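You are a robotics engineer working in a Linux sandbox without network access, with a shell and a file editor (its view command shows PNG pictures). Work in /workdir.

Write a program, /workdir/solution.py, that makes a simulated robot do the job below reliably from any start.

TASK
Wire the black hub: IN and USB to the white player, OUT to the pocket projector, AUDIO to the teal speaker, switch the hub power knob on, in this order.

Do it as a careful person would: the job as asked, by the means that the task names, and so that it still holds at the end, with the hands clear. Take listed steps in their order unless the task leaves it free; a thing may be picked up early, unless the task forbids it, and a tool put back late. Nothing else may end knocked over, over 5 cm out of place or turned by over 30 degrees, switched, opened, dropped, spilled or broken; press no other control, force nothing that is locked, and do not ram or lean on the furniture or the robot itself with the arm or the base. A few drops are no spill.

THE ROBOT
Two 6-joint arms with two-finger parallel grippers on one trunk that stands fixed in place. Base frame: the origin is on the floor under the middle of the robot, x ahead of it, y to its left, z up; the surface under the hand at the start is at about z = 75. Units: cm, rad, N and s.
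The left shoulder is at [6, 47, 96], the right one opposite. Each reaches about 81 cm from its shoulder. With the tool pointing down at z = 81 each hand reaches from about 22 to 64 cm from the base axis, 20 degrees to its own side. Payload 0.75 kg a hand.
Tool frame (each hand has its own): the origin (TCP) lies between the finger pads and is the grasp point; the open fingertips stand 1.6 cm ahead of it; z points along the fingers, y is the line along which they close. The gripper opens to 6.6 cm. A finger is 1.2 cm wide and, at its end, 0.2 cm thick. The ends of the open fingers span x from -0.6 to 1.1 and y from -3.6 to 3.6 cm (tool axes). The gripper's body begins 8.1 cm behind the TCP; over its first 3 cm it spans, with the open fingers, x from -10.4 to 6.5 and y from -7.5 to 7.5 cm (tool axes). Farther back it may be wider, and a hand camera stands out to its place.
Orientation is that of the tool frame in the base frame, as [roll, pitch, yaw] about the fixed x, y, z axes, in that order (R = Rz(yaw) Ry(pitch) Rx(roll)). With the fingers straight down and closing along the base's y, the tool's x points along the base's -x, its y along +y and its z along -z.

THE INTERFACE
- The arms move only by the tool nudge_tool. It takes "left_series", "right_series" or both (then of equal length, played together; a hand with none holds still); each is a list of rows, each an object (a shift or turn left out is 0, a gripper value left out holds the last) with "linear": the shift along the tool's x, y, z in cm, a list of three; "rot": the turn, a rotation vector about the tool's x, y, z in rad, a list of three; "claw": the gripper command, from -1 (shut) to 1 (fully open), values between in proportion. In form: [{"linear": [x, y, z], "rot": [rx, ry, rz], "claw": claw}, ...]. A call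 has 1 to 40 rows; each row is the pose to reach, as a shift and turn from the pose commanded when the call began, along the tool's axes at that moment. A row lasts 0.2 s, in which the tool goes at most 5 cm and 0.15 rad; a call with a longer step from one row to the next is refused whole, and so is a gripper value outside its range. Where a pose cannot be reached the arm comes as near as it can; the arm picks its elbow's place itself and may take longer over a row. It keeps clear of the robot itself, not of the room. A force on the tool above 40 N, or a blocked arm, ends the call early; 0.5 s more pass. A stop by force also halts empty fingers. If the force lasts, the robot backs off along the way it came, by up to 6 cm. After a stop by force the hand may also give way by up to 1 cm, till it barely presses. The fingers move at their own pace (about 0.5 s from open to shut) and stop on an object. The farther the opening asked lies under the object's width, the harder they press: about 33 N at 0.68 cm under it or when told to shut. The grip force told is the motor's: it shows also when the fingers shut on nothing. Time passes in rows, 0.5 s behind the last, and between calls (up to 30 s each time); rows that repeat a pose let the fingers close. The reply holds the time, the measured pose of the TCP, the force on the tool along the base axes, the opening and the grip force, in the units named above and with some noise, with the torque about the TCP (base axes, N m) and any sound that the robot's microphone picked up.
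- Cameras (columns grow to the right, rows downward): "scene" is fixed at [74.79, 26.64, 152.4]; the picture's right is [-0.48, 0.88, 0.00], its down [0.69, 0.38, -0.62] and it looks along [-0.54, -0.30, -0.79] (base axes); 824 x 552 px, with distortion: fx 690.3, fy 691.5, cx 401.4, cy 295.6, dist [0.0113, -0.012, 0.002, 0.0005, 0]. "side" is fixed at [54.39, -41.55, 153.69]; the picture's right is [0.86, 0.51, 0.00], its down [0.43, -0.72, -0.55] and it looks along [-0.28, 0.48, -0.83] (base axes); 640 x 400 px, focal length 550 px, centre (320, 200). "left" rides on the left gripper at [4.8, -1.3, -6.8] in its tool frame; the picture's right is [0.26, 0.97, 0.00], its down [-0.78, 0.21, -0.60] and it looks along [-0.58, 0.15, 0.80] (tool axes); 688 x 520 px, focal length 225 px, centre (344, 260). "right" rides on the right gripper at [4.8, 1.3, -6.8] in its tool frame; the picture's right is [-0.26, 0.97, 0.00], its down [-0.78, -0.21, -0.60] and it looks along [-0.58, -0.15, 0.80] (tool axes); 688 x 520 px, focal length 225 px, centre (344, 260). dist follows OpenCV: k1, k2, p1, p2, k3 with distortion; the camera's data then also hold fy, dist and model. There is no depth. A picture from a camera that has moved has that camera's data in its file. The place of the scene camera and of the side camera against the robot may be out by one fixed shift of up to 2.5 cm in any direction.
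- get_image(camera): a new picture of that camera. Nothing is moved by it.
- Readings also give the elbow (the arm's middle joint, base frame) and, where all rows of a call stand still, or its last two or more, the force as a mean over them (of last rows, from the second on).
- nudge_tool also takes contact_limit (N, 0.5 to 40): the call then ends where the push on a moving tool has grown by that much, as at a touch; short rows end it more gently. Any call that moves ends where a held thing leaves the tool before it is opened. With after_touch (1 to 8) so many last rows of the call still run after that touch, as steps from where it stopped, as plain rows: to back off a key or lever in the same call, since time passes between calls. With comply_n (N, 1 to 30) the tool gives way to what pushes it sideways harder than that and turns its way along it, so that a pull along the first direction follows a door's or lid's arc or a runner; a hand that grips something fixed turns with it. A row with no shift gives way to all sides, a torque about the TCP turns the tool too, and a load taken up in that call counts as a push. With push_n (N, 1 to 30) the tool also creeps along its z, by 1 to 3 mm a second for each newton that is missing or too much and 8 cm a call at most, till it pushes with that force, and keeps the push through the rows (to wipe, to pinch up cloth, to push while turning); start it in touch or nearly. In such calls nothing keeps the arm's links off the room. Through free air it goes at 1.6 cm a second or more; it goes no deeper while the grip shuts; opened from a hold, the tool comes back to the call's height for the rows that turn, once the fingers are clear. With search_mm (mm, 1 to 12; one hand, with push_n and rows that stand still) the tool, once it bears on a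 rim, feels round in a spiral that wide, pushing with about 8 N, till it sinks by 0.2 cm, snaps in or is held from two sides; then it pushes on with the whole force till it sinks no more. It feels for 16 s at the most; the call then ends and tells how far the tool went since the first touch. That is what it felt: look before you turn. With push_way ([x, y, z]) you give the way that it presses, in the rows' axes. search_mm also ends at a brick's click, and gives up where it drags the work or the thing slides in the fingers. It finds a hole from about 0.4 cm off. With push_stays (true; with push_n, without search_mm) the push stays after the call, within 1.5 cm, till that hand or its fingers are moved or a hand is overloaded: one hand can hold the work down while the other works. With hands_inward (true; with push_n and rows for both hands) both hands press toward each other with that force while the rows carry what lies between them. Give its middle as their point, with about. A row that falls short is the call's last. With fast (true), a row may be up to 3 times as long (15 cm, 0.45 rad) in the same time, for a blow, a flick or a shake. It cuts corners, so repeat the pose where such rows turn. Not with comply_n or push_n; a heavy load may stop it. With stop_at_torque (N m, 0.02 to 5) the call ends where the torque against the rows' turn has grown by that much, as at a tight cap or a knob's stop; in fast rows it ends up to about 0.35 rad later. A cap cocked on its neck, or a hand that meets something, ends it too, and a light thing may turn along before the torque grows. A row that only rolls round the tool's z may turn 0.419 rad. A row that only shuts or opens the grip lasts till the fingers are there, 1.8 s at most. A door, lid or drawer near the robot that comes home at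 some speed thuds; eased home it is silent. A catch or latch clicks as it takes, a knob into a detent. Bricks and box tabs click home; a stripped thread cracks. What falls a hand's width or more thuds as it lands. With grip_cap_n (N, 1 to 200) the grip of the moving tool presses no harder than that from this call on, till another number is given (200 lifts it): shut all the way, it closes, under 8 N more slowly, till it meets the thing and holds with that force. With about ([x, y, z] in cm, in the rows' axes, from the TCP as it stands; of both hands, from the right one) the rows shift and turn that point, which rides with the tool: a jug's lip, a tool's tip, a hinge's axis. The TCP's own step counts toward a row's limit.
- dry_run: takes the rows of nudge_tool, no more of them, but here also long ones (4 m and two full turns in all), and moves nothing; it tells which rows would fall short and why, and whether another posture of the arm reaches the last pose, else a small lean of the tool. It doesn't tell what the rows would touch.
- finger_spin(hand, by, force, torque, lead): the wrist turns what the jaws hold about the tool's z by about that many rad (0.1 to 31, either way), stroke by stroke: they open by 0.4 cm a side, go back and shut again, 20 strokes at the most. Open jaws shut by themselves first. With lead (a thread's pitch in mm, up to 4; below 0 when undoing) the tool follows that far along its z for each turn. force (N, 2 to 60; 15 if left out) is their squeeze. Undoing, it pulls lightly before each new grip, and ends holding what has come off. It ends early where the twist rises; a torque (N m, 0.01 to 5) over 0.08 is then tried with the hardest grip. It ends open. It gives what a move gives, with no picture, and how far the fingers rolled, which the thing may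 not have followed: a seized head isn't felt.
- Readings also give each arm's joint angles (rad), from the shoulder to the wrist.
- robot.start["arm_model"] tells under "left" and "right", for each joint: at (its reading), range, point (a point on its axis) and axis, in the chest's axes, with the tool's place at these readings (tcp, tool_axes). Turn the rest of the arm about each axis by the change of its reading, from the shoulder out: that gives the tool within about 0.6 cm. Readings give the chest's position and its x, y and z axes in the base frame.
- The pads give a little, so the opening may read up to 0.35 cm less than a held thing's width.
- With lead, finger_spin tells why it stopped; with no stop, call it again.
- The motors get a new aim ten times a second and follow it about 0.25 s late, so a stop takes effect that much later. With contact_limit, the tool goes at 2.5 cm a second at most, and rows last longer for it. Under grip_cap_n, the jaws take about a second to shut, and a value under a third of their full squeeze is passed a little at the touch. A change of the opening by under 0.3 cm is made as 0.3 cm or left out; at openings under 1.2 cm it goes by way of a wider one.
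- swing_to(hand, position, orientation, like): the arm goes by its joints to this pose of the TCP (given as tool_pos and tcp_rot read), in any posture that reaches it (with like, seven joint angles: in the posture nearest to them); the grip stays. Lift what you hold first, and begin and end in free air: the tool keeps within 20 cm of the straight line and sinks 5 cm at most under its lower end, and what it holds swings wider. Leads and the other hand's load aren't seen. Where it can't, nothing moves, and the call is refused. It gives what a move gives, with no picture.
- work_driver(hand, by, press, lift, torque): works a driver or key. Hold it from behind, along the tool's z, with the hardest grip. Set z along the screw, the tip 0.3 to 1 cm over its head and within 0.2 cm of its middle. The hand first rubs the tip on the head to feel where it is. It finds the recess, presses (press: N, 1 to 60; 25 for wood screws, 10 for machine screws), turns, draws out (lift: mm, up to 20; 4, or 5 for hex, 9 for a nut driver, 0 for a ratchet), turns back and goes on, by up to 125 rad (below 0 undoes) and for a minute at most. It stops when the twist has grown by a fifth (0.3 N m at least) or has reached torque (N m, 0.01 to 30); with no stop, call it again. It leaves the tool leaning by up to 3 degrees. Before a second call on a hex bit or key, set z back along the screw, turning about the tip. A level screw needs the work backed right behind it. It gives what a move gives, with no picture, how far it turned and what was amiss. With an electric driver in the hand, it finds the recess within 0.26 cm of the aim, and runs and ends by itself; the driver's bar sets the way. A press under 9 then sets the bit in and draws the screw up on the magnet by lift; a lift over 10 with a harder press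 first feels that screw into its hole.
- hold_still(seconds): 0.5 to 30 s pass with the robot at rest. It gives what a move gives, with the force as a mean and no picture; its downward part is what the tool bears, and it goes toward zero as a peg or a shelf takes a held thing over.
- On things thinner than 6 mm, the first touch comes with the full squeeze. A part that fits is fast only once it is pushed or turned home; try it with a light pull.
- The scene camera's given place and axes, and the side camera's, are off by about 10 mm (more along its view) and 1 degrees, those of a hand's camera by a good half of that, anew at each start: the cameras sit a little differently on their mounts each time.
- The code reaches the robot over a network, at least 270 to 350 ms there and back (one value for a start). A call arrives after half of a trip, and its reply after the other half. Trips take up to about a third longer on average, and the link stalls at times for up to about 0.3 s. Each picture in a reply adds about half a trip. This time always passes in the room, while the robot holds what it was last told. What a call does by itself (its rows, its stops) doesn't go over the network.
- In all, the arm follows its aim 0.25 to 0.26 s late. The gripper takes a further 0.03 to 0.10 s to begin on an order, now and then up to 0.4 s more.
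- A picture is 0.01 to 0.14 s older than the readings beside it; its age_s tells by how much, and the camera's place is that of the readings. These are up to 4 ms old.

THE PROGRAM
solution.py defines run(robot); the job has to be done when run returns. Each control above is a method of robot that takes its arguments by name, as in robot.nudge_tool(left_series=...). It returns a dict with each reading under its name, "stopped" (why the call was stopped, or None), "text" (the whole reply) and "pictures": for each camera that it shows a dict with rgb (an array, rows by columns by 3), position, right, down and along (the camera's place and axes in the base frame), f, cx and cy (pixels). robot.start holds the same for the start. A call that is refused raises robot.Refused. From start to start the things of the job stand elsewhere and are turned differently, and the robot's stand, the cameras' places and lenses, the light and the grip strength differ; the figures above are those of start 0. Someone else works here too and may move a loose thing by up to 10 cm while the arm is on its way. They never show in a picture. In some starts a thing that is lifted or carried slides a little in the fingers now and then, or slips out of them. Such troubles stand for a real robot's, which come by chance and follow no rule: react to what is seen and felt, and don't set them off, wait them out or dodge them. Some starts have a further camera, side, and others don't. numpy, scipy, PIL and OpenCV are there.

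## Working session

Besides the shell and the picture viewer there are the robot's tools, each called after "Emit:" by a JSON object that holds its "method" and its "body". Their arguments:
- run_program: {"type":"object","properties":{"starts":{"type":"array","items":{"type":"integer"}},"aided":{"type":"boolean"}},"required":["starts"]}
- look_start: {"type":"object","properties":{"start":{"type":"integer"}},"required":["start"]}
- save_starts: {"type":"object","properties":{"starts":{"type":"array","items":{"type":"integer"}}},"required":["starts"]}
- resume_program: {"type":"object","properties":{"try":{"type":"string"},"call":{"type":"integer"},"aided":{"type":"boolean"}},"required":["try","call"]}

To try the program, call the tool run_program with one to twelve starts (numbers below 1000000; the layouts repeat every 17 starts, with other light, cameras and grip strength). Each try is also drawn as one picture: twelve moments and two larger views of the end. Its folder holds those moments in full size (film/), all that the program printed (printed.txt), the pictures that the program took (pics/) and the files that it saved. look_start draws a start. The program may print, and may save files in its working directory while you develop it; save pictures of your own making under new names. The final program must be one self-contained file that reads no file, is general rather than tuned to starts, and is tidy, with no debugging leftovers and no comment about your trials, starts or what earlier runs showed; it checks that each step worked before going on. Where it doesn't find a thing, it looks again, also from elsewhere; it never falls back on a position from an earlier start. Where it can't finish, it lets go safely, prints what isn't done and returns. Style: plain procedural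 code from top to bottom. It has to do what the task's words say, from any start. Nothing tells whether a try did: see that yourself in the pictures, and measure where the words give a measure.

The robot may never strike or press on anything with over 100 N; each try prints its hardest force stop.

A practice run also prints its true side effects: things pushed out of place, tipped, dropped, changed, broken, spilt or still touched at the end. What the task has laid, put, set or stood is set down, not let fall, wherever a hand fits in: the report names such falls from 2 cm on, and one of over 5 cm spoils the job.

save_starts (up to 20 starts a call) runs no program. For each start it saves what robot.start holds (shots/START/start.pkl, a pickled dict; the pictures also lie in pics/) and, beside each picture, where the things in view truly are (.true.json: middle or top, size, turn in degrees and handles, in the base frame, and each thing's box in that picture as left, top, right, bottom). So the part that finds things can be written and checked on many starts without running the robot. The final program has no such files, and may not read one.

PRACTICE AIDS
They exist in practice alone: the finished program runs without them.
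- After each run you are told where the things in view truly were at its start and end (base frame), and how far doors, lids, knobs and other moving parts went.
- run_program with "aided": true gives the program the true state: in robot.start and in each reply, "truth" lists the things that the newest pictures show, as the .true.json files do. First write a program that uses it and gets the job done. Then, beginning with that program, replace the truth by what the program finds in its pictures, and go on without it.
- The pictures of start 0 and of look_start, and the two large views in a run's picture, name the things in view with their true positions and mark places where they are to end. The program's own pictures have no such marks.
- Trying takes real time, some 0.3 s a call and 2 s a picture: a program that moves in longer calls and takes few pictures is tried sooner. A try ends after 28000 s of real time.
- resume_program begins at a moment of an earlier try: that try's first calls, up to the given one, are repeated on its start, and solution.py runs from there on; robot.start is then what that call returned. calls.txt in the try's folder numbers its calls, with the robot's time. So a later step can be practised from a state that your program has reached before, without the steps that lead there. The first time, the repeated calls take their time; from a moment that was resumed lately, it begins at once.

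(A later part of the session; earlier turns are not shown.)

```bash
cd /workdir && cat src/a_head.py src/b_arm.py
```

```text
"""Wire the hub to the player, the projector and the speaker, then switch it on.

All places are in the board frame (cm): x = 0 is the devices' socket face and x runs into
them, y = 0 is the hub's middle and y runs to the left, z = 0 is the table top.
"""
from contextlib import suppress
from functools import cache
from itertools import product
from types import SimpleNamespace

import cv2
import numpy as np
from scipy.spatial.transform import Rotation

HANDS = ("left", "right")
SIDE = {"left": 1, "right": -1}
OTHER = {"left": "right", "right": "left"}
X, Y, Z = np.eye(3)
TABLE_HEIGHT = 75.0
FULL_OPENING = 6.6

# Sockets: printed word, y, letter height, ink (1 light, -1 dark), height of the device.
SOCKETS = {
    "hub USB": ("USB", 7.5, 0.95, 1, 6.2),
    "hub IN": ("IN", 2.5, 0.95, 1, 6.2),
    "hub OUT": ("OUT", -2.5, 0.95, 1, 6.2),
    "hub AUDIO": ("AUDIO", -7.5, 0.88, 1, 6.2),
    "player USB": ("USB", 21.7, 0.95, -1, 6.2),
    "player VIDEO": ("VIDEO", 16.3, 0.9, -1, 6.2),
    "projector VIDEO": ("VIDEO", -17.5, 0.9, -1, 6.2),
    "speaker AUDIO": ("AUDIO", -30.53, 0.88, 1, 6.8),
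}
SOCKET_Z = 4.6

S = SimpleNamespace()


class Trouble(Exception):
    """A step that could not be done."""


class Miss(Trouble):
    """An attempt that failed and may be made again."""


def turn(vector):
    return cv2.Rodrigues(np.asarray(vector, float))[0]


def turn_of(matrix):
    return Rotation.from_matrix(matrix).as_rotvec()


def norm(vector):
    return float(np.linalg.norm(vector))


def wrap(angle):
    return (angle + np.pi) % (2 * np.pi) - np.pi


def tool_axes(heading=0.0, tilt=0.0, lean=0.0):
    """Fingers down, tilted ahead along the heading, the wrist leaning to its right."""
    return turn(heading * Z) @ turn(lean * X) @ turn(-tilt * Y) @ np.diag([-1.0, 1.0, -1.0])


# ---------------------------------------------------------------- arms

JOINTS = [0, 1, 3, 4, 5, 6]
# How far each joint stays behind its command when it rises, and when it falls (rad).
LAG_UP = np.array([3.0, 8.0, 10.0, 1.5, 2.0, 3.0]) / 1000
LAG_DOWN = np.array([-2.5, -19.0, -4.0, -2.0, -6.0, -3.0]) / 1000
# How far the arm hangs below its command at rest.
SAG = np.array([0, 12.0, 6.0, 0, 0, 0]) / 1000
SLACK = np.array([0.6, 0.5, 0.8, 2.0, 2.0, 4.0]) / 1000
STIFFNESS = np.array([63.0, 210.0, 220.0, 60.0, 110.0, 11.0])
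WAIST_TORQUE = 6.9
REACH = 59.2


def read_pose(reply, hand):
    return (np.array(reply[hand + "_tool_pos"], float),
            Rotation.from_euler("xyz", reply[hand + "_tcp_rot"]).as_matrix())


def load_arm(start, hand):
    model = start["arm_model"][hand]
    chest, axes = np.array(start["chest position"]), np.array(start["chest axes"]).T
    spin = np.array(model["axis"])[JOINTS] @ axes.T
    p, R = read_pose(start, hand)
    picture = start["pictures"][hand]
    return SimpleNamespace(
        at=np.array(model["at"])[JOINTS], range=np.array(model["range"])[JOINTS],
        points=chest + np.array(model["point"])[JOINTS] @ axes.T,
        axes=spin / np.linalg.norm(spin, axis=1)[:, None], tcp=p, tool=R,
        eye=R.T @ (picture["position"] - p), eye_axes=R.T @ picture_axes(picture),
        q=np.array(model["at"])[JOINTS], command=(p, R), unsure=0,
        opening=start[hand + "_opening"], force=np.zeros(3))


def picture_axes(picture):
    return Rotation.from_matrix(np.array([picture[k] for k in ("right", "down", "along")]).T).as_matrix()


def forward(hand, q):
    """Tool pose, joint points and joint axes in the base frame."""
    arm = S.arm[hand]
    R, shift, points, axes = np.eye(3), np.zeros(3), [], []
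    for point, axis, angle in zip(arm.points, arm.axes, q - arm.at):
        points.append(R @ point + shift)
        axes.append(R @ axis)
        R = R @ turn(axis * angle)
        shift = points[-1] - R @ point
    return R @ arm.tcp + shift, R @ arm.tool, np.array(points), np.array(axes)


def jacobian(point, points, axes):
    return np.vstack([np.cross(axes, point - points).T, axes.T])


def inverse(hand, p, R, q):
    """Joint angles near q for a base frame pose; None where there are none."""
    for _ in range(40):
        now_p, now_R, points, axes = forward(hand, q)
        step = np.linalg.solve(jacobian(now_p, points, axes), np.r_[p - now_p, turn_of(R @ now_R.T)])
        size = np.abs(step).max()
        q = q + step * min(1.0, 0.35 / max(size, 1e-9))
        if size < 1e-4:
            return q
    return None


def errors_of(hand):
    """This arm's joint offsets and camera mount errors, as calibrated so far."""
    first = 4 + 12 * HANDS.index(hand)
    return S.fit[first:first + 6], S.fit[first + 6:first + 9], S.fit[first + 9:first + 12]


def to_board(p, R):
    back = turn(-S.fit[3] * Z)
    return back @ (p - S.fit[:3]), back @ R


def to_base(p, R):
    ahead = turn(S.fit[3] * Z)
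    return ahead @ np.asarray(p, float) + S.fit[:3], ahead @ R


def tool_pose(hand, q=None):
    """Where the tool truly is, in the board frame."""
    q = S.arm[hand].q if q is None else q
    return to_board(*forward(hand, q + errors_of(hand)[0])[:2])


def joints_for(hand, p, R, near):
    offsets = errors_of(hand)[0]
    q = inverse(hand, *to_base(p, R), near + offsets)
    if q is None:
        raise Miss(f"the {hand} hand does not reach {np.round(p, 1)}")
    return q - offsets


def stretch(hand, p, R):
    """Distance from the shoulder to the wrist at this tool pose."""
    arm = S.arm[hand]
    p, R = to_base(p, R)
    return norm(p + R @ arm.tool.T @ (arm.points[4] - arm.tcp) - arm.points[1])


def within_reach(hand, p, R, limit):
    """The pose, drawn toward the shoulder as far as the arm's length asks."""
    p = np.asarray(p, float)
    shoulder = to_board(S.arm[hand].points[1], R)[0]
    for _ in range(4):
        way = (shoulder - p) * [1, 1, 0]
        p = p + way / norm(way) * max(0, stretch(hand, p, R) - limit)
    return p, R


def reaches(hand, p, R):
    """Whether the arm gets to this pose from its usual posture, with room in every joint."""
    if stretch(hand, p, R) > REACH:
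        return False
    arm = S.arm[hand]
    q, (p0, R0) = arm.at, tool_pose(hand, arm.at)
    for share in (0.25, 0.5, 0.75, 1):
        pose = within_reach(hand, p0 + (p - p0) * share, turn(turn_of(R @ R0.T) * share) @ R0, REACH)
        q = inverse(hand, *to_base(*pose), q)
        if q is None:
            return False
    q = q - errors_of(hand)[0]
    return bool((q > arm.range[:, 0] + 0.12).all() and (q < arm.range[:, 1] - 0.12).all() and q[4] > 0.25)


def take_readings(reply):
    for hand in HANDS:
        arm = S.arm[hand]
        angles = np.array(reply[hand + "_joint angles"])[JOINTS]
        q = inverse(hand, *read_pose(reply, hand), angles)
        arm.q = angles if q is None else q
        arm.opening = reply[hand + "_opening"]
        force = reply.get(hand + "_mean force", reply[hand + "_force"])
        arm.force = turn(-S.fit[3] * Z) @ force
    S.reply = reply
    S.snapped = S.snapped or "snap" in reply["text"]


def send(hand, aims, opening=None):
    """Play joint aims as rows; True if the call ran to its end."""
    arm = S.arm[hand]
    for first in range(0, len(aims), 40):
        p0, R0 = arm.command
        rows = []
        for q in aims[first:first + 40]:
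            p, R = forward(hand, q)[:2]
            rows.append({"linear": (R0.T @ (p - p0)).tolist(), "rot": turn_of(R0.T @ R).tolist()})
        if opening is not None:
            rows[0]["claw"] = float(np.clip(2 * opening / FULL_OPENING - 1, -1, 1))
        take_readings(S.robot.nudge_tool(**{hand + "_series": rows}))
        arm.command = p, R
        if S.reply["stopped"]:
            arm.command, arm.unsure = forward(hand, arm.q + SAG)[:2], 5
            return False
    return True


def commanded_joints(hand):
    arm = S.arm[hand]
    q = inverse(hand, *arm.command, arm.q)
    return arm.q if q is None else q


def aims_along(hand, poses, step):
    """Joint aims that lead the tool straight through the poses in spite of friction, and the angles reached."""
    arm = S.arm[hand]
    (p0, R0), path = tool_pose(hand), [arm.q]
    for p, R in poses:
        shift, spin = np.asarray(p, float) - p0, turn_of(R @ R0.T)
        count = int(np.ceil(max(norm(shift) / step, norm(spin) / 0.1, 1e-6)))
        for k in range(1, count + 1):
            pose = within_reach(hand, p0 + shift * k / count, turn(spin * k / count) @ R0, REACH + 0.6)
            path.append(joints_for(hand, *pose, path[-1]))
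        p0, R0 = np.asarray(p, float), R
    lag, aims, anchor = commanded_joints(hand) - arm.q, [], arm.q
    for before, q in zip(path, path[1:]):
        going = np.abs(q - anchor) > SLACK
        wanted = np.where(going, np.where(q > anchor, LAG_UP, LAG_DOWN), lag)
        anchor = np.where(going, q, anchor)
        if not aims or np.abs(wanted - lag).max() > 0.012:
            aims.append((before + (q - before) * (0.5 if aims else 0.0)) + lag + 0.7 * (wanted - lag))
        lag = wanted
        aims.append(q + lag)
    return aims, path[-1]


def move(hand, poses, step=3.0, opening=None):
    """Go straight through the poses; True if nothing stopped the hand."""
    arm = S.arm[hand]
    aims, end = aims_along(hand, poses, step)
    if not send(hand, aims, opening):
        return False
    if arm.unsure:
        # After a stop the commanded pose is known only roughly; where the next moves end tells it.
        note('unsure', arm.unsure, 1000 * (arm.q - end))
        arm.command = forward(hand, aims[-1] + (arm.q - end) * arm.unsure / 6)[:2]
        arm.unsure -= 1
    return True


def glide(hand, p, R, way, distances, touch=-1):
    """Close in on the pose along one direction, steering out the drift; returns the aim's correction."""
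    correction = np.zeros(3)
    for k, distance in enumerate(distances):
        target = p - way * distance
        aims, _ = aims_along(hand, [(target + correction, R)], 1.0)
        if not send(hand, aims[:-1] + [creeping_aim(hand, target + correction, R, way)]):
            raise Miss(f"the {hand} hand was stopped")
        error = tool_pose(hand)[0] - target
        note('glide', distance, error, correction)
        if distance < touch:
            error -= way * (error @ way)
        correction = np.clip(correction - (0.6 if k else 0.4) * error, -1, 1)
    return correction


def creeping_aim(hand, p, R, way, force=0.0, point=None):
    """Joint aims for a pose reached along this way, pushing along it at that point."""
    q = joints_for(hand, p, R, S.arm[hand].q)
    rising = np.clip((joints_for(hand, p + 0.1 * way, R, q) - q) / 0.001, -1, 1)
    _, _, points, axes = forward(hand, q + errors_of(hand)[0])
    levers = jacobian(to_base(p if point is None else point, R)[0], points, axes)[:3].T @ turn(S.fit[3] * Z) / 100
    torque = levers @ way * force
    # What the first joint cannot give is made up by leaning the push toward the arm's own line.
    excess = torque[0] - np.clip(torque[0], -WAIST_TORQUE, WAIST_TORQUE)
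    if excess:
        torque -= levers[:, 1] * excess / levers[0, 1]
    return q + (LAG_UP + LAG_DOWN + (LAG_UP - LAG_DOWN) * rising) / 2 + torque / STIFFNESS


def grip(hand, opening):
    send(hand, [commanded_joints(hand)], opening)
    return S.arm[hand].opening
```

```bash
cd /workdir && cat src/f_job.py
```

```text
# ---------------------------------------------------------------- planning a grip

PAD = np.array([0.3, 0, 1.15])
TILTS = np.radians([25, 30, 35, 18, 10, 40])
# Places for the pads, measured back from the body's front face, the best first.
BACKS = (1.5, 2.0, 1.15, 2.5)
PLAY = 0.8
CARRY_HEIGHT = 8.5


def hand_points(hand, opening):
    """Points on the outside of the fingers, the rail and the camera, in the tool frame."""
    profile = ((1.6, -0.1, 1.1, 0.25), (0, -0.7, 1.2, 0.7), (-1, -1.2, 1.4, 1.0), (-2, -1.8, 1.7, 1.5),
               (-3, -2.3, 2.1, 1.95), (-4, -2.8, 2.9, 2.35), (-5, -2.9, 3.0, 2.65), (-6, -2.2, 2.2, 2.7))
    points = [(x, side * (opening / 2 + thick), z) for z, front, rear, thick in profile
              for x in np.linspace(front, rear, 4) for side in (-1, 1)]
    points += [(x, y, -7.6) for x in (-2.6, 2.4) for y in np.linspace(-7.5, 7.5, 11)]
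    return np.array(points + [(x, -SIDE[hand] * y, z) for x, z in ((5.2, -7.2), (6.2, -8.3)) for y in (0, 3.2)])


def drop_of(hand, R, opening):
    """How far the hand reaches below its TCP."""
    return -(hand_points(hand, opening) @ R[2]).min()


def clearance(hand, p, R, opening):
    """Distance from the hand to the devices and to the plugs that are in."""
    points = (hand_points(hand, opening) @ R.T + p)[:, None]
    boxes = np.array(list(FIXTURES) + [seated_box(name) for name in S.done])
    return np.maximum(boxes[:, 0] - points, points - boxes[:, 1]).max(2).min()


def span_of(colour, R):
    """Width and height of a plug's body that is turned like this."""
    lead, roll = LEADS[colour], np.arctan2(abs(R[2, 1]), abs(R[2, 2])) * LEADS[colour].flat
    core = np.array([[lead.width, lead.height], [lead.height, lead.width]]) - 0.4
    return core @ (np.cos(roll), np.sin(roll)) + 0.4


def grip_pose(colour, plug, style):
    """Tool pose with the pads on the plug's sides and the fingertips just above what it lies on."""
    width, height = span_of(colour, plug.R)
    nose_up = np.arcsin(plug.R[2, 0]) * (-1 if style.reversed else 1)
    R = tool_axes(heading_of(plug.R) + np.pi * style.reversed, style.tilt + nose_up, style.lean)
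    point = plug.p - plug.R[:, 0] * style.back
    p = point - R @ PAD
    p[2] = max(point[2] - height / 2 - 0.25, 0) + 0.08 + drop_of(style.hand, R, width + PLAY)
    sideways = R[:, 1] * [1, 1, 0]
    return p + sideways * ((point - p) @ R[:, 1]) / (sideways @ R[:, 1]), R


def grip_styles(colour, plug, hands, back, reverse=False):
    """The ways in which a hand can take this plug, the plainest first."""
    for lean, hand, tilt in product((0, 0.08, -0.08, 0.18, -0.18, 0.35, -0.35), hands, TILTS):
        style = SimpleNamespace(hand=hand, tilt=tilt, lean=lean, back=back, reversed=reverse)
        p, R = grip_pose(colour, plug, style)
        if clearance(hand, p, R, LEADS[colour].width + PLAY) > 0.15 and reaches(hand, p, R):
            yield style


def hold_of(plug, p, R, on_side=False):
    """The plug's pose in the tool frame, once the pads have squared and centred it."""
    along = R.T @ plug.R[:, 0] * [1, 0, 1]
    along /= norm(along)
    across = Y * np.sign((R.T @ np.cross(Z, plug.R[:, 0]))[1])
    axes = np.array([along, across, np.cross(along, across)]).T
    return SimpleNamespace(p=R.T @ (plug.p - p) * [1, 0, 1], R=axes @ turn(on_side * np.pi / 2 * X))


def carrying(hold, p, R):
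    """Tool pose that puts the held plug at this pose."""
    tool = R @ hold.R.T
    return p - tool @ hold.p, tool


def seated_pose(colour, hand, hold, socket):
    """Tool pose with the held plug home in the socket; None if that is out of reach."""
    for roll in (0,) if LEADS[colour].flat else (0, 0.15, 0.3, 0.45):
        pose = carrying(hold, socket_at(socket), turn(-roll * SIDE[hand] * X))
        if reaches(hand, *pose):
            return pose
    return None


def hands_for(socket):
    return HANDS if SOCKETS[socket][1] > 0 else HANDS[::-1]


def direct_style(colour, plug, socket, back):
    """A grip with which one hand brings the plug from where it lies into the socket."""
    for style in grip_styles(colour, plug, hands_for(socket), back):
        pose = seated_pose(colour, style.hand, hold_of(plug, *grip_pose(colour, plug, style)), socket)
        if pose and clearance(style.hand, *pose, LEADS[colour].width) > 0.1:
            return style
    return None


def grip_places(colour, plugs, views):
    """Cost, plug and place along it for each grip; those clear of cords and not yet tried come first."""
    places = []
    for order, plug in enumerate(sorted(plugs, key=lambda plug: -middle_of(plug)[0])):
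        half, level = span_of(colour, plug.R)[0] / 2, turn(heading_of(plug.R) * Z)
        sweep = np.array([(x, side * (half + y), z) for x in np.linspace(-0.8, 0.8, 9) for side in (-1, 1)
                          for y in (0.35, 0.6) for z in (-0.35, -0.35, 0.5, 1.5, 2.5)]) @ level.T
        for rank, back in enumerate(BACKS):
            tried = sum(0.2 * (back == old) + 0.4 * (norm(middle - middle_of(plug)) < 2) for middle, old in S.grips)
            cords = clutter(views, sweep + plug.p - plug.R[:, 0] * back)
            places.append((5 * cords + 0.12 * rank + 0.3 * order + tried, plug, back))
            note('place', order, back, cords, tried)
    return sorted(places, key=lambda place: place[0])


def choose_grip(colour, plugs, views, socket):
    """A plug, a way to take it, and whether that hand can go straight on to the socket."""
    places = grip_places(colour, plugs, views)
    for cost, plug, back in places:
        style = direct_style(colour, plug, socket, back) if cost < places[0][0] + 1 else None
        if style:
            return plug, style, True
    for reverse, (_, plug, back) in product((False, True), places):
        for style in grip_styles(colour, plug, hands_for(socket), back, reverse):
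            if resting_pose(colour, style.hand, hold_of(plug, *grip_pose(colour, plug, style)), socket, plug.p):
                return plug, style, False
    raise Miss("no hand can take a plug where it lies")


def lying_at(colour, x, y, heading):
    return SimpleNamespace(p=np.array([x, y, LEADS[colour].height / 2]), R=turn(heading * Z))


@cache
def serves(colour, socket, spot):
    """Whether a plug that lies at this spot can be brought straight into the socket."""
    return direct_style(colour, lying_at(colour, *spot), socket, BACKS[0]) is not None


def resting_pose(colour, hand, hold, socket, near):
    """Tool pose that lays the held plug at a clear spot from which it can go to the socket."""
    area = np.array([(x, y, 0) for x in np.linspace(-4.5, 1, 16) for y in np.linspace(-2, 2, 13)])
    spots = []
    for spot in product((-9, -12, -15), SOCKETS[socket][1] + np.arange(-10, 11, 4), (0, 0.7, -0.7, 1.3, -1.3)):
        plug = lying_at(colour, *spot)
        cords = clutter([S.overview], plug.p + area @ plug.R.T)
        spots.append((12 * cords + 0.03 * (norm(plug.p - near) - spot[0]) + 0.25 * abs(spot[2]), spot))
    # A plug that is held on edge is leant over, so that it comes to lie flat.
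    rolls = (0,) if abs(hold.R[1, 1]) > 0.7 else (np.pi / 2 + 0.65, np.pi / 2 - 0.65)
    for (_, spot), roll in product(sorted(spots), rolls):
        R = turn(spot[2] * Z) @ turn(roll * X)
        p, R = carrying(hold, np.r_[spot[:2], span_of(colour, R)[1] / 2 + 0.2], R)
        p[2] = max(p[2], drop_of(hand, R, LEADS[colour].width + 1.2) + 0.3)
        if clearance(hand, p, R, LEADS[colour].width + PLAY) > 0.3 and reaches(hand, p, R) and serves(colour, socket, spot):
            return p, R
    return None


# ---------------------------------------------------------------- taking and laying down

def use(hand):
    """Only one hand is over the work at a time."""
    if S.working not in (None, hand):
        park(S.working)
    S.working = hand


def bearing(hand, point):
    """The heading from this arm's shoulder to the point."""
    way = point - to_board(S.arm[hand].points[1], np.eye(3))[0]
    return float(np.arctan2(way[1], way[0]))


def search(colour, hands):
    """Look over the table till a loose plug of this lead shows; returns the plugs and two close views."""
    for hand in hands:
        use(hand)
        side = SIDE[hand]
        for x, y, distance, heading, tilt in ((-11, 19, 30, -0.26, -0.15), (-8, 8, 22, -0.26, 0.1),
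                                              (-17, 22, 22, 0.4, 0), (-7, 28, 22, -0.8, 0.1), (-17, 4, 22, -0.26, -0.1)):
            DEV.tag = 'search'
            S.overview = look_at(hand, (x, y * side, 0), distance, tool_axes(heading * side, tilt), 2.0)
            glimpses = [plug for plug in find_plugs([S.overview], colour) if plug.support > 0.3]
            note('search', colour, *[brief(plug) for plug in glimpses])
            for glimpse in glimpses:
                target = np.mean([middle_of(plug) for plug in glimpses if norm(plug.p - glimpse.p) < 7], 0)
                DEV.tag = 'close'
                views = [look_at(hand, target, 17, tool_axes(bearing(hand, target), tilt, lean))
                         for tilt, lean in ((0.15, -0.2), (0.45, 0.2))]
                plugs = find_plugs(views, colour)
                note('close', colour, *[brief(plug) for plug in plugs])
                plugs = [plug for plug in plugs if plug.support > 0.5]
                if plugs:
                    return plugs[:2], views
    raise Trouble(f"no loose plug of the {colour} lead is in sight")


def follow(hand, colour, plug, least):
    """The plug as the hand's camera sees it now."""
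    doubt = (0.35, 0.35, 0.04, 0.02, 0.025, 0.12) if plug.on_table else (0.35, 0.35, 0.12, 0.1, 0.08, 0.12)
    seen = fit_plug([look(hand)], colour, plug.p, plug.R, doubt, 8)
    seen.on_table = plug.on_table
    note(DEV.tag, brief(seen), 'moved', seen.p - plug.p)
    truth_note(colour, seen)
    if seen.support < least:
        raise Miss("the plug is not where it was")
    return seen


def carry(hand, poses, step):
    if not move(hand, poses, step=step):
        raise Miss("the move with the plug was stopped")


def lift(hand, plug):
    """Draw the plug back from under what may cross it, out from under the sockets, and up."""
    p, R = tool_pose(hand)
    shift = 1.2 * Z - 2.5 * plug.R[:, 0] * [1, 1, 0]
    shift[0] = min(shift[0], max(-7 - middle_of(plug)[0], 0))
    shifts = [shift]
    if any(abs(SOCKETS[name][1] - middle_of(plug)[1] - shift[1]) < 5 for name in S.done):
        shifts.append(shift + X * min(-8 - middle_of(plug)[0] - shift[0], 0))
    shifts.append(shifts[-1] * [1, 1, 0] + max(CARRY_HEIGHT - plug.p[2], 1.2) * Z)
    carry(hand, [(p + shift, R) for shift in shifts], 1.2)


def take(colour, plug, style):
    """Grip the plug and lift it; True if it is held well enough to be plugged in."""
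    hand, lead, opening = style.hand, LEADS[colour], span_of(colour, plug.R)[0] + PLAY
    use(hand)
    S.grips.append((middle_of(plug), style.back))
    p, R = grip_pose(colour, plug, style)
    move(hand, [(p - R[:, 2] * 5.5 + height * Z, R) for height in (4, 0)], opening=opening)
    DEV.tag = 'near'
    plug = follow(hand, colour, plug, 0.4)
    p, R = grip_pose(colour, plug, style)
    glide(hand, p, R, R[:, 2], (2.2, 1.2, 0.5, 0))
    DEV.tag = 'down'
    plug = follow(hand, colour, plug, 0.25)
    pinched = grip(hand, 0) > lead.width
    if pinched:
        # A cord lies against the plug: grip above it.
        note('PINCHED', S.arm[hand].opening)
        grip(hand, opening)
        move(hand, [(p + 1.5 * Z, R)])
        glide(hand, p + 0.45 * Z, R, -Z, (0.4, 0))
        grip(hand, 0)
    closed = S.arm[hand].opening
    on_side = lead.flat and closed < lead.height + 0.1
    if not lead.height - 0.35 < closed < lead.width + 0.3:
        raise Miss(f"the fingers closed to {closed:.2f} cm")
    DEV.tag = 'gripped'
    view = look(hand)
    p, R = tool_pose(hand)
    doubt = (0.3, 0.15, 0.1, 0.015, 0.08, 0.015)
    if plug.on_table and not on_side:
        plug.p[2], plug.R, doubt = lead.height / 2, turn(heading_of(plug.R) * Z), (0.3, 0.15, 0.006, 0.015, 0.006, 0.015)
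    hold = hold_of(plug, p, R, on_side)
    plug = fit_plug([view], colour, p + R @ hold.p, R @ hold.R, doubt, 6)
    note('gripped', closed, 'prior', hold.p, 'fit', R.T @ (plug.p - p), np.degrees(turn_of(hold.R.T @ R.T @ plug.R)), plug.support)
    truth_note(colour, plug)
    S.hold = SimpleNamespace(p=R.T @ (plug.p - p), R=R.T @ plug.R)
    DEV.views[-1].update(hold=vars(S.hold), colour=colour)
    lift(hand, plug)
    return not (pinched or on_side)


def check_hold(colour, hand):
    """Look at the held plug; returns its pose in the tool frame as it is now."""
    DEV.tag = 'held'
    view = look(hand)
    if S.arm[hand].opening < LEADS[colour].width - 0.45:
        raise Miss("the plug slipped in the fingers")
    p, R = tool_pose(hand)
    was, pivot = (p + R @ S.hold.p, R @ S.hold.R), (S.hold.p - PAD) @ S.hold.R[:, 0]
    firm = fit_plug([view], colour, *was, (0.025, 0.06, 0.025, 0.015, 0.025, 0.012), 6, pivot)
    slid = fit_plug([view], colour, *was, (0.3, 0.1, 0.3, 0.02, 0.2, 0.02), 14, pivot)
    plug = slid if slid.support > firm.support + 0.17 else firm
    DEV.views[-1].update(hold=vars(S.hold), colour=colour)
    note('held', *[x for f in (firm, slid) for x in (was[1].T @ (f.p - was[0]), np.degrees(turn_of(was[1].T @ f.R)).round(1), f.support)], 'SLID' if plug is slid else '')
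    if plug.support < 0.28:
        raise Miss("the plug has turned in the fingers")
    hold = SimpleNamespace(p=R.T @ (plug.p - p), R=R.T @ plug.R)
    if plug is slid:
        S.hold = hold
    return hold


def let_go(hand, opening):
    """Open the fingers and draw them back and up."""
    S.hold = None
    grip(hand, opening)
    p, R = tool_pose(hand)
    move(hand, [(p - R[:, 2] * 2.5 + 1.5 * Z, R)], step=1.0)


def put_down(colour, socket):
    """Lower the held plug to the table, at a clear spot if the hand reaches one."""
    hand = S.working
    p, R = tool_pose(hand)
    move(hand, [(p - 2 * X, R), (np.r_[p[0] - 2, p[1], CARRY_HEIGHT + 2], R)], step=1.5)
    in_place = np.r_[min(p[0], -11), p[1], drop_of(hand, R, LEADS[colour].width + 1.2) + 0.4], R
    p, R = resting_pose(colour, hand, S.hold, socket, p) or in_place
    note('PUTDOWN', p, np.degrees(heading_of(R @ S.hold.R)))
    move(hand, [(p + (CARRY_HEIGHT - 0.6) * Z, R), (p + 1.5 * Z, R)], step=1.5)
    glide(hand, p, R, -Z, (0.6, 0))


def clear_hand(colour, socket):
    """Leave what the working hand holds, and raise it."""
    hand = S.working
    if S.hold and S.arm[hand].opening > 0.6:
        with suppress(Miss):
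            put_down(colour, socket)
    if S.hold or S.reply[hand + "_grasp_force"] > 5:
        let_go(hand, LEADS[colour].width + 1.2)
    p, R = tool_pose(hand)
    if p[2] < 10:
        move(hand, [(p - R[:, 2] * 2 + (9 - p[2]) * Z, R)])


# ---------------------------------------------------------------- plugging in

def press(hand, p, R, correction, point, force, rock):
    """Lean on the plug with this force, rocking it about its nose; returns how far it is from home."""
    shift = correction + (tool_pose(hand)[0][0] - p[0]) * X
    tilts = [turn(rock * axis) for axis in ((Z, -Z, Y, -Y) if rock else ()) for _ in range(2)] + [np.eye(3)] * 3
    send(hand, [creeping_aim(hand, point + tilt @ (p - point) + shift, tilt @ R, X, force, point) for tilt in tilts])
    error = tool_pose(hand)[0] - p
    note('press', force, rock, error, 'F', S.arm[hand].force.round())
    return -error[0]


def push(hand, p, R, correction, socket, forces, rim, beyond):
    """Press ever harder till the plug snaps in, stays on the rim or slides; returns how far it is from home."""
    gaps = [p[0] - tool_pose(hand)[0][0]]
    for force in forces:
        jammed = force > 15 and gaps[-2] - gaps[-1] < 0.06
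        gaps.append(press(hand, p, R, correction, socket_at(socket), force, 0.03 * jammed))
        on_the_rim = len(gaps) > 3 and gaps[-1] > rim and gaps[-3] - gaps[-1] < 0.07
        if S.snapped or on_the_rim or gaps[-1] < -beyond or S.reply["stopped"]:
            break
    note('RESULT', socket, 'snap' if S.snapped else 'NO', force, np.array(gaps))
    if not S.reply["stopped"]:
        here = tool_pose(hand)[0] + correction
        send(hand, [creeping_aim(hand, here, R, X, share * force, socket_at(socket)) for share in (0.6, 0.3, 0)])
    S.home[socket] = S.snapped
    return gaps[-1]


def gap_in(view, colour, socket):
    """How far the picture shows a plug standing out of the socket; None if it shows none in it."""
    plug = clearest(fit_plug([view], colour, socket_at(socket) - out * X, np.eye(3),
                             (0.4, 0.04, 0.04, 0.02, 0.08, 0.03), 4) for out in (0, 0.5))
    note('gap', socket, plug.p - socket_at(socket), np.degrees(turn_of(plug.R)), plug.support)
    truth_note(colour, plug)
    return -plug.p[0] if plug.support > 0.4 and -0.4 < -plug.p[0] < LEADS[colour].nose - 0.25 else None


def home_pose(colour, hand, socket):
    """Tool pose that puts the plug into the socket, as it is seen to sit in the fingers now."""
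    hold = check_hold(colour, hand)
    p, R = seated_pose(colour, hand, hold, socket) or carrying(hold, socket_at(socket), np.eye(3))
    if clearance(hand, p, R, LEADS[colour].width) < -0.1 or stretch(hand, p, R) > REACH + 0.6:
        raise Miss("the plug has slid in the fingers")
    return p, R


def plug_in(colour, hand, socket):
    """Bring the held plug before the socket and push it in, trying a little aside where it meets the rim."""
    nose, rim = LEADS[colour].nose, LEADS[colour].rim
    stand_off = (nose + 1.3) * X
    approach = np.r_[nose + np.array([0.9, 0.65, 0.45, 0.3, 0.17]), np.arange(nose + 0.05, rim - 0.05, -0.125)]
    for height in (CARRY_HEIGHT - SOCKET_Z, 0):
        p, R = home_pose(colour, hand, socket)
        carry(hand, [(p - stand_off + height * Z, R)], 1.5)
    for dy, dz in ((0, 0), (0, 0), (0, 0.13), (0, -0.13), (0.12, 0), (-0.12, 0), (0, 0.27), (0, -0.27)):
        p, R = home_pose(colour, hand, socket)
        p, S.snapped = p + (0, dy, dz), False
        correction = glide(hand, p, R, X, approach, nose + 0.1)
        gap = push(hand, p, R, correction, socket, range(3, 34, 3), rim, 0.2)
        DEV.tag = 'partly'
        if S.snapped or gap < rim - 0.25 and gap_in(look(hand), colour, socket) is not None:
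            return let_go(hand, LEADS[colour].width + 1.0)
        carry(hand, [(p - stand_off, R)], 0.5)
    raise Miss(f"the plug did not go into {socket}")


def shove(colour, socket, gap):
    """Press a plug home that is part of the way in, with the fingers behind its body."""
    plug = SimpleNamespace(p=socket_at(socket) - gap * X, R=np.eye(3))
    style = next(grip_styles(colour, plug, hands_for(socket), BODY + 1.0), None)
    if style is None:
        raise Miss(f"no hand gets behind the plug in {socket}")
    hand = style.hand
    note('SHOVE', socket, gap, vars(style))
    use(hand)
    p, R = grip_pose(colour, plug, style)
    move(hand, [(p - R[:, 2] * distance, R) for distance in (7, 3.5)], opening=2.2)
    correction = glide(hand, p, R, R[:, 2], (2.2, 1.2, 0.5, 0))
    grip(hand, 0)
    S.snapped = False
    push(hand, p + gap * X, R, correction, socket, (5, 12, 18, 23, 27, 30, 33, 33), np.inf, 1.0)
    let_go(hand, 2.2)
    clear_hand(colour, socket)


def inspect(colour, socket):
    """Look down on the socket, from another side if need be; returns what gap_in does."""
    hand = S.working if SIDE[S.working] * SOCKETS[socket][1] > -5 else OTHER[S.working]
    use(hand)
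    target = socket_at(socket) - 2 * X
    for tilt, lean in ((0.25, 0), (0.45, 0.3), (0.45, -0.3)):
        DEV.tag = 'inspect'
        gap = gap_in(look_at(hand, target, 16, tool_axes(bearing(hand, target) / 2, tilt, lean), 2.0), colour, socket)
        if gap is not None:
            return gap
    return None


def secure(colour, socket):
    """Whether a plug is home in the socket; one that is part of the way in is pressed home."""
    for shoves in range(3):
        gap = inspect(colour, socket)
        if gap is None:
            return False
        if gap < 0.35 and S.home[socket] or gap < 0.15 and shoves == 2:
            S.home[socket] = True
            return True
        shove(colour, socket, max(gap, 0))
    raise Miss(f"the plug does not snap into {socket}")


def connect(colour, socket):
    """See to it that a plug of this lead sits in the socket."""
    S.done, S.grips = [name for name in S.done if name != socket], []
    for _ in range(12):
        mark(colour)
        try:
            clear_hand(colour, socket)
            if socket in S.home and secure(colour, socket):
                return S.done.append(socket)
            S.home.pop(socket, None)
            plug, style, direct = choose_grip(colour, *search(colour, hands_for(socket)), socket)
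            note('PLAN', colour, socket, 'direct' if direct else 'RELAY', style.hand, np.degrees([style.tilt, style.lean]), style.back, style.reversed, brief(plug))
            if take(colour, plug, style) and direct:
                plug_in(colour, style.hand, socket)
        except Miss as miss:
            note('MISS', colour, miss)
            print(f"{socket}: {miss}; trying again")
    clear_hand(colour, socket)
    raise Trouble(f"no plug went into {socket}")


# ---------------------------------------------------------------- the knob

KNOB = np.array([5.15, 0, 7.8])
KNOB_ON = -np.pi / 4


def pointer_angle(view):
    """Direction of the red mark on the knob's top; None if it does not show."""
    span = np.linspace(-1.5, 1.5, 61)
    spots = span + 1j * span[:, None]
    red = sample(colour_map(view, "red"), project(view, KNOB + np.dstack([spots.real, spots.imag, 0 * spots.real])))
    middle = 0
    for radius in (0.95, 0.42):
        weight = red * (abs(spots - middle) < radius)
        if weight.sum() < 20:
            return None
        middle = np.average(spots, weights=weight)
    axis = np.sqrt(np.average((spots - middle) ** 2, weights=weight))
    return float(np.angle(axis * np.sign((axis / middle).real)))


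def knob_pose(hand, heading, tilt):
    R = tool_axes(heading, tilt)
    p = KNOB - R @ (0.35, 0, 0.8)
    p[2] = 6.45 + drop_of(hand, R, 2.4)
    return p, R


def knob_stroke():
    """The hand, its tilt and half the widest turn that an arm can make at the knob."""
    for half in (0.85, 0.6, 0.45, 0.3):
        for tilt in np.radians([20, 26, 32, 38]):
            for hand in HANDS:
                if all(reaches(hand, *knob_pose(hand, bearing(hand, KNOB) + end, tilt)) for end in (half, -half)):
                    return hand, tilt, half
    raise Trouble("no hand reaches the knob")


def switch_on():
    """Turn the knob stroke by stroke till its mark points to ON."""
    hand, tilt, half = knob_stroke()
    heading = bearing(hand, KNOB)
    use(hand)
    for lean in (0, 0, 0, 0.15, -0.15, 0, 0.25, -0.25):
        DEV.tag = 'knob'
        angle = pointer_angle(look_at(hand, KNOB, 15, tool_axes(heading, 0.45, lean), 4.0))
        note('knob', hand, np.degrees([tilt, heading, half]), None if angle is None else np.degrees(angle), [t.get('now') for t in DEV.truth or [] if 'knob' in t['name']])
        if angle is None:
            continue
        left = wrap(angle - KNOB_ON)
        if left < 0.05:
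            return
        sweep = min(left + 0.12, 2 * half)
        p, R = knob_pose(hand, heading + sweep / 2, tilt)
        move(hand, [(p - R[:, 2] * 4, R)])
        glide(hand, p, R, R[:, 2], (1.5, 0.6, 0))
        if grip(hand, 0) > 2.0:
            move(hand, [knob_pose(hand, heading + sweep * share, tilt) for share in np.linspace(0.45, -0.5, 20)])
        let_go(hand, 4.0)
    raise Trouble("the knob's mark does not point to ON")


# ---------------------------------------------------------------- the job

def begin(robot):
    S.robot, S.reply = robot, robot.start
    S.arm = {hand: load_arm(robot.start, hand) for hand in HANDS}
    S.labels, S.sightings = make_labels(), []
    S.shapes = {colour: plug_shape(colour) for colour in LEADS}
    S.guess = np.zeros(len(FIT_DOUBT))
    S.guess[:3] = 48, 0, TABLE_HEIGHT
    S.fit, S.doubt = S.guess.copy(), np.diag(FIT_DOUBT ** 2)
    S.done, S.home, S.hold, S.working, S.snapped = [], {}, None, None, False


def survey_arms():
    park("left")
    for hand in HANDS[::-1]:
        use(hand)
        DEV.tag = 'survey'
        survey(hand)


def run(robot):
    begin(robot)
    try:
        survey_arms()
        # The second round finds any plug that later work has pulled out.
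        for _ in range(2):
            for colour, lead in LEADS.items():
                for socket in lead.sockets:
                    connect(colour, socket)
        mark('knob')
        switch_on()
    except (Trouble, robot.Refused) as trouble:
        note('TROUBLE', traceback.format_exc())
        print(f"Stopped: {trouble}. Not done:", ", ".join([name for name in SOCKETS if name not in S.done] + ["the knob"]))
    park(S.working)
```

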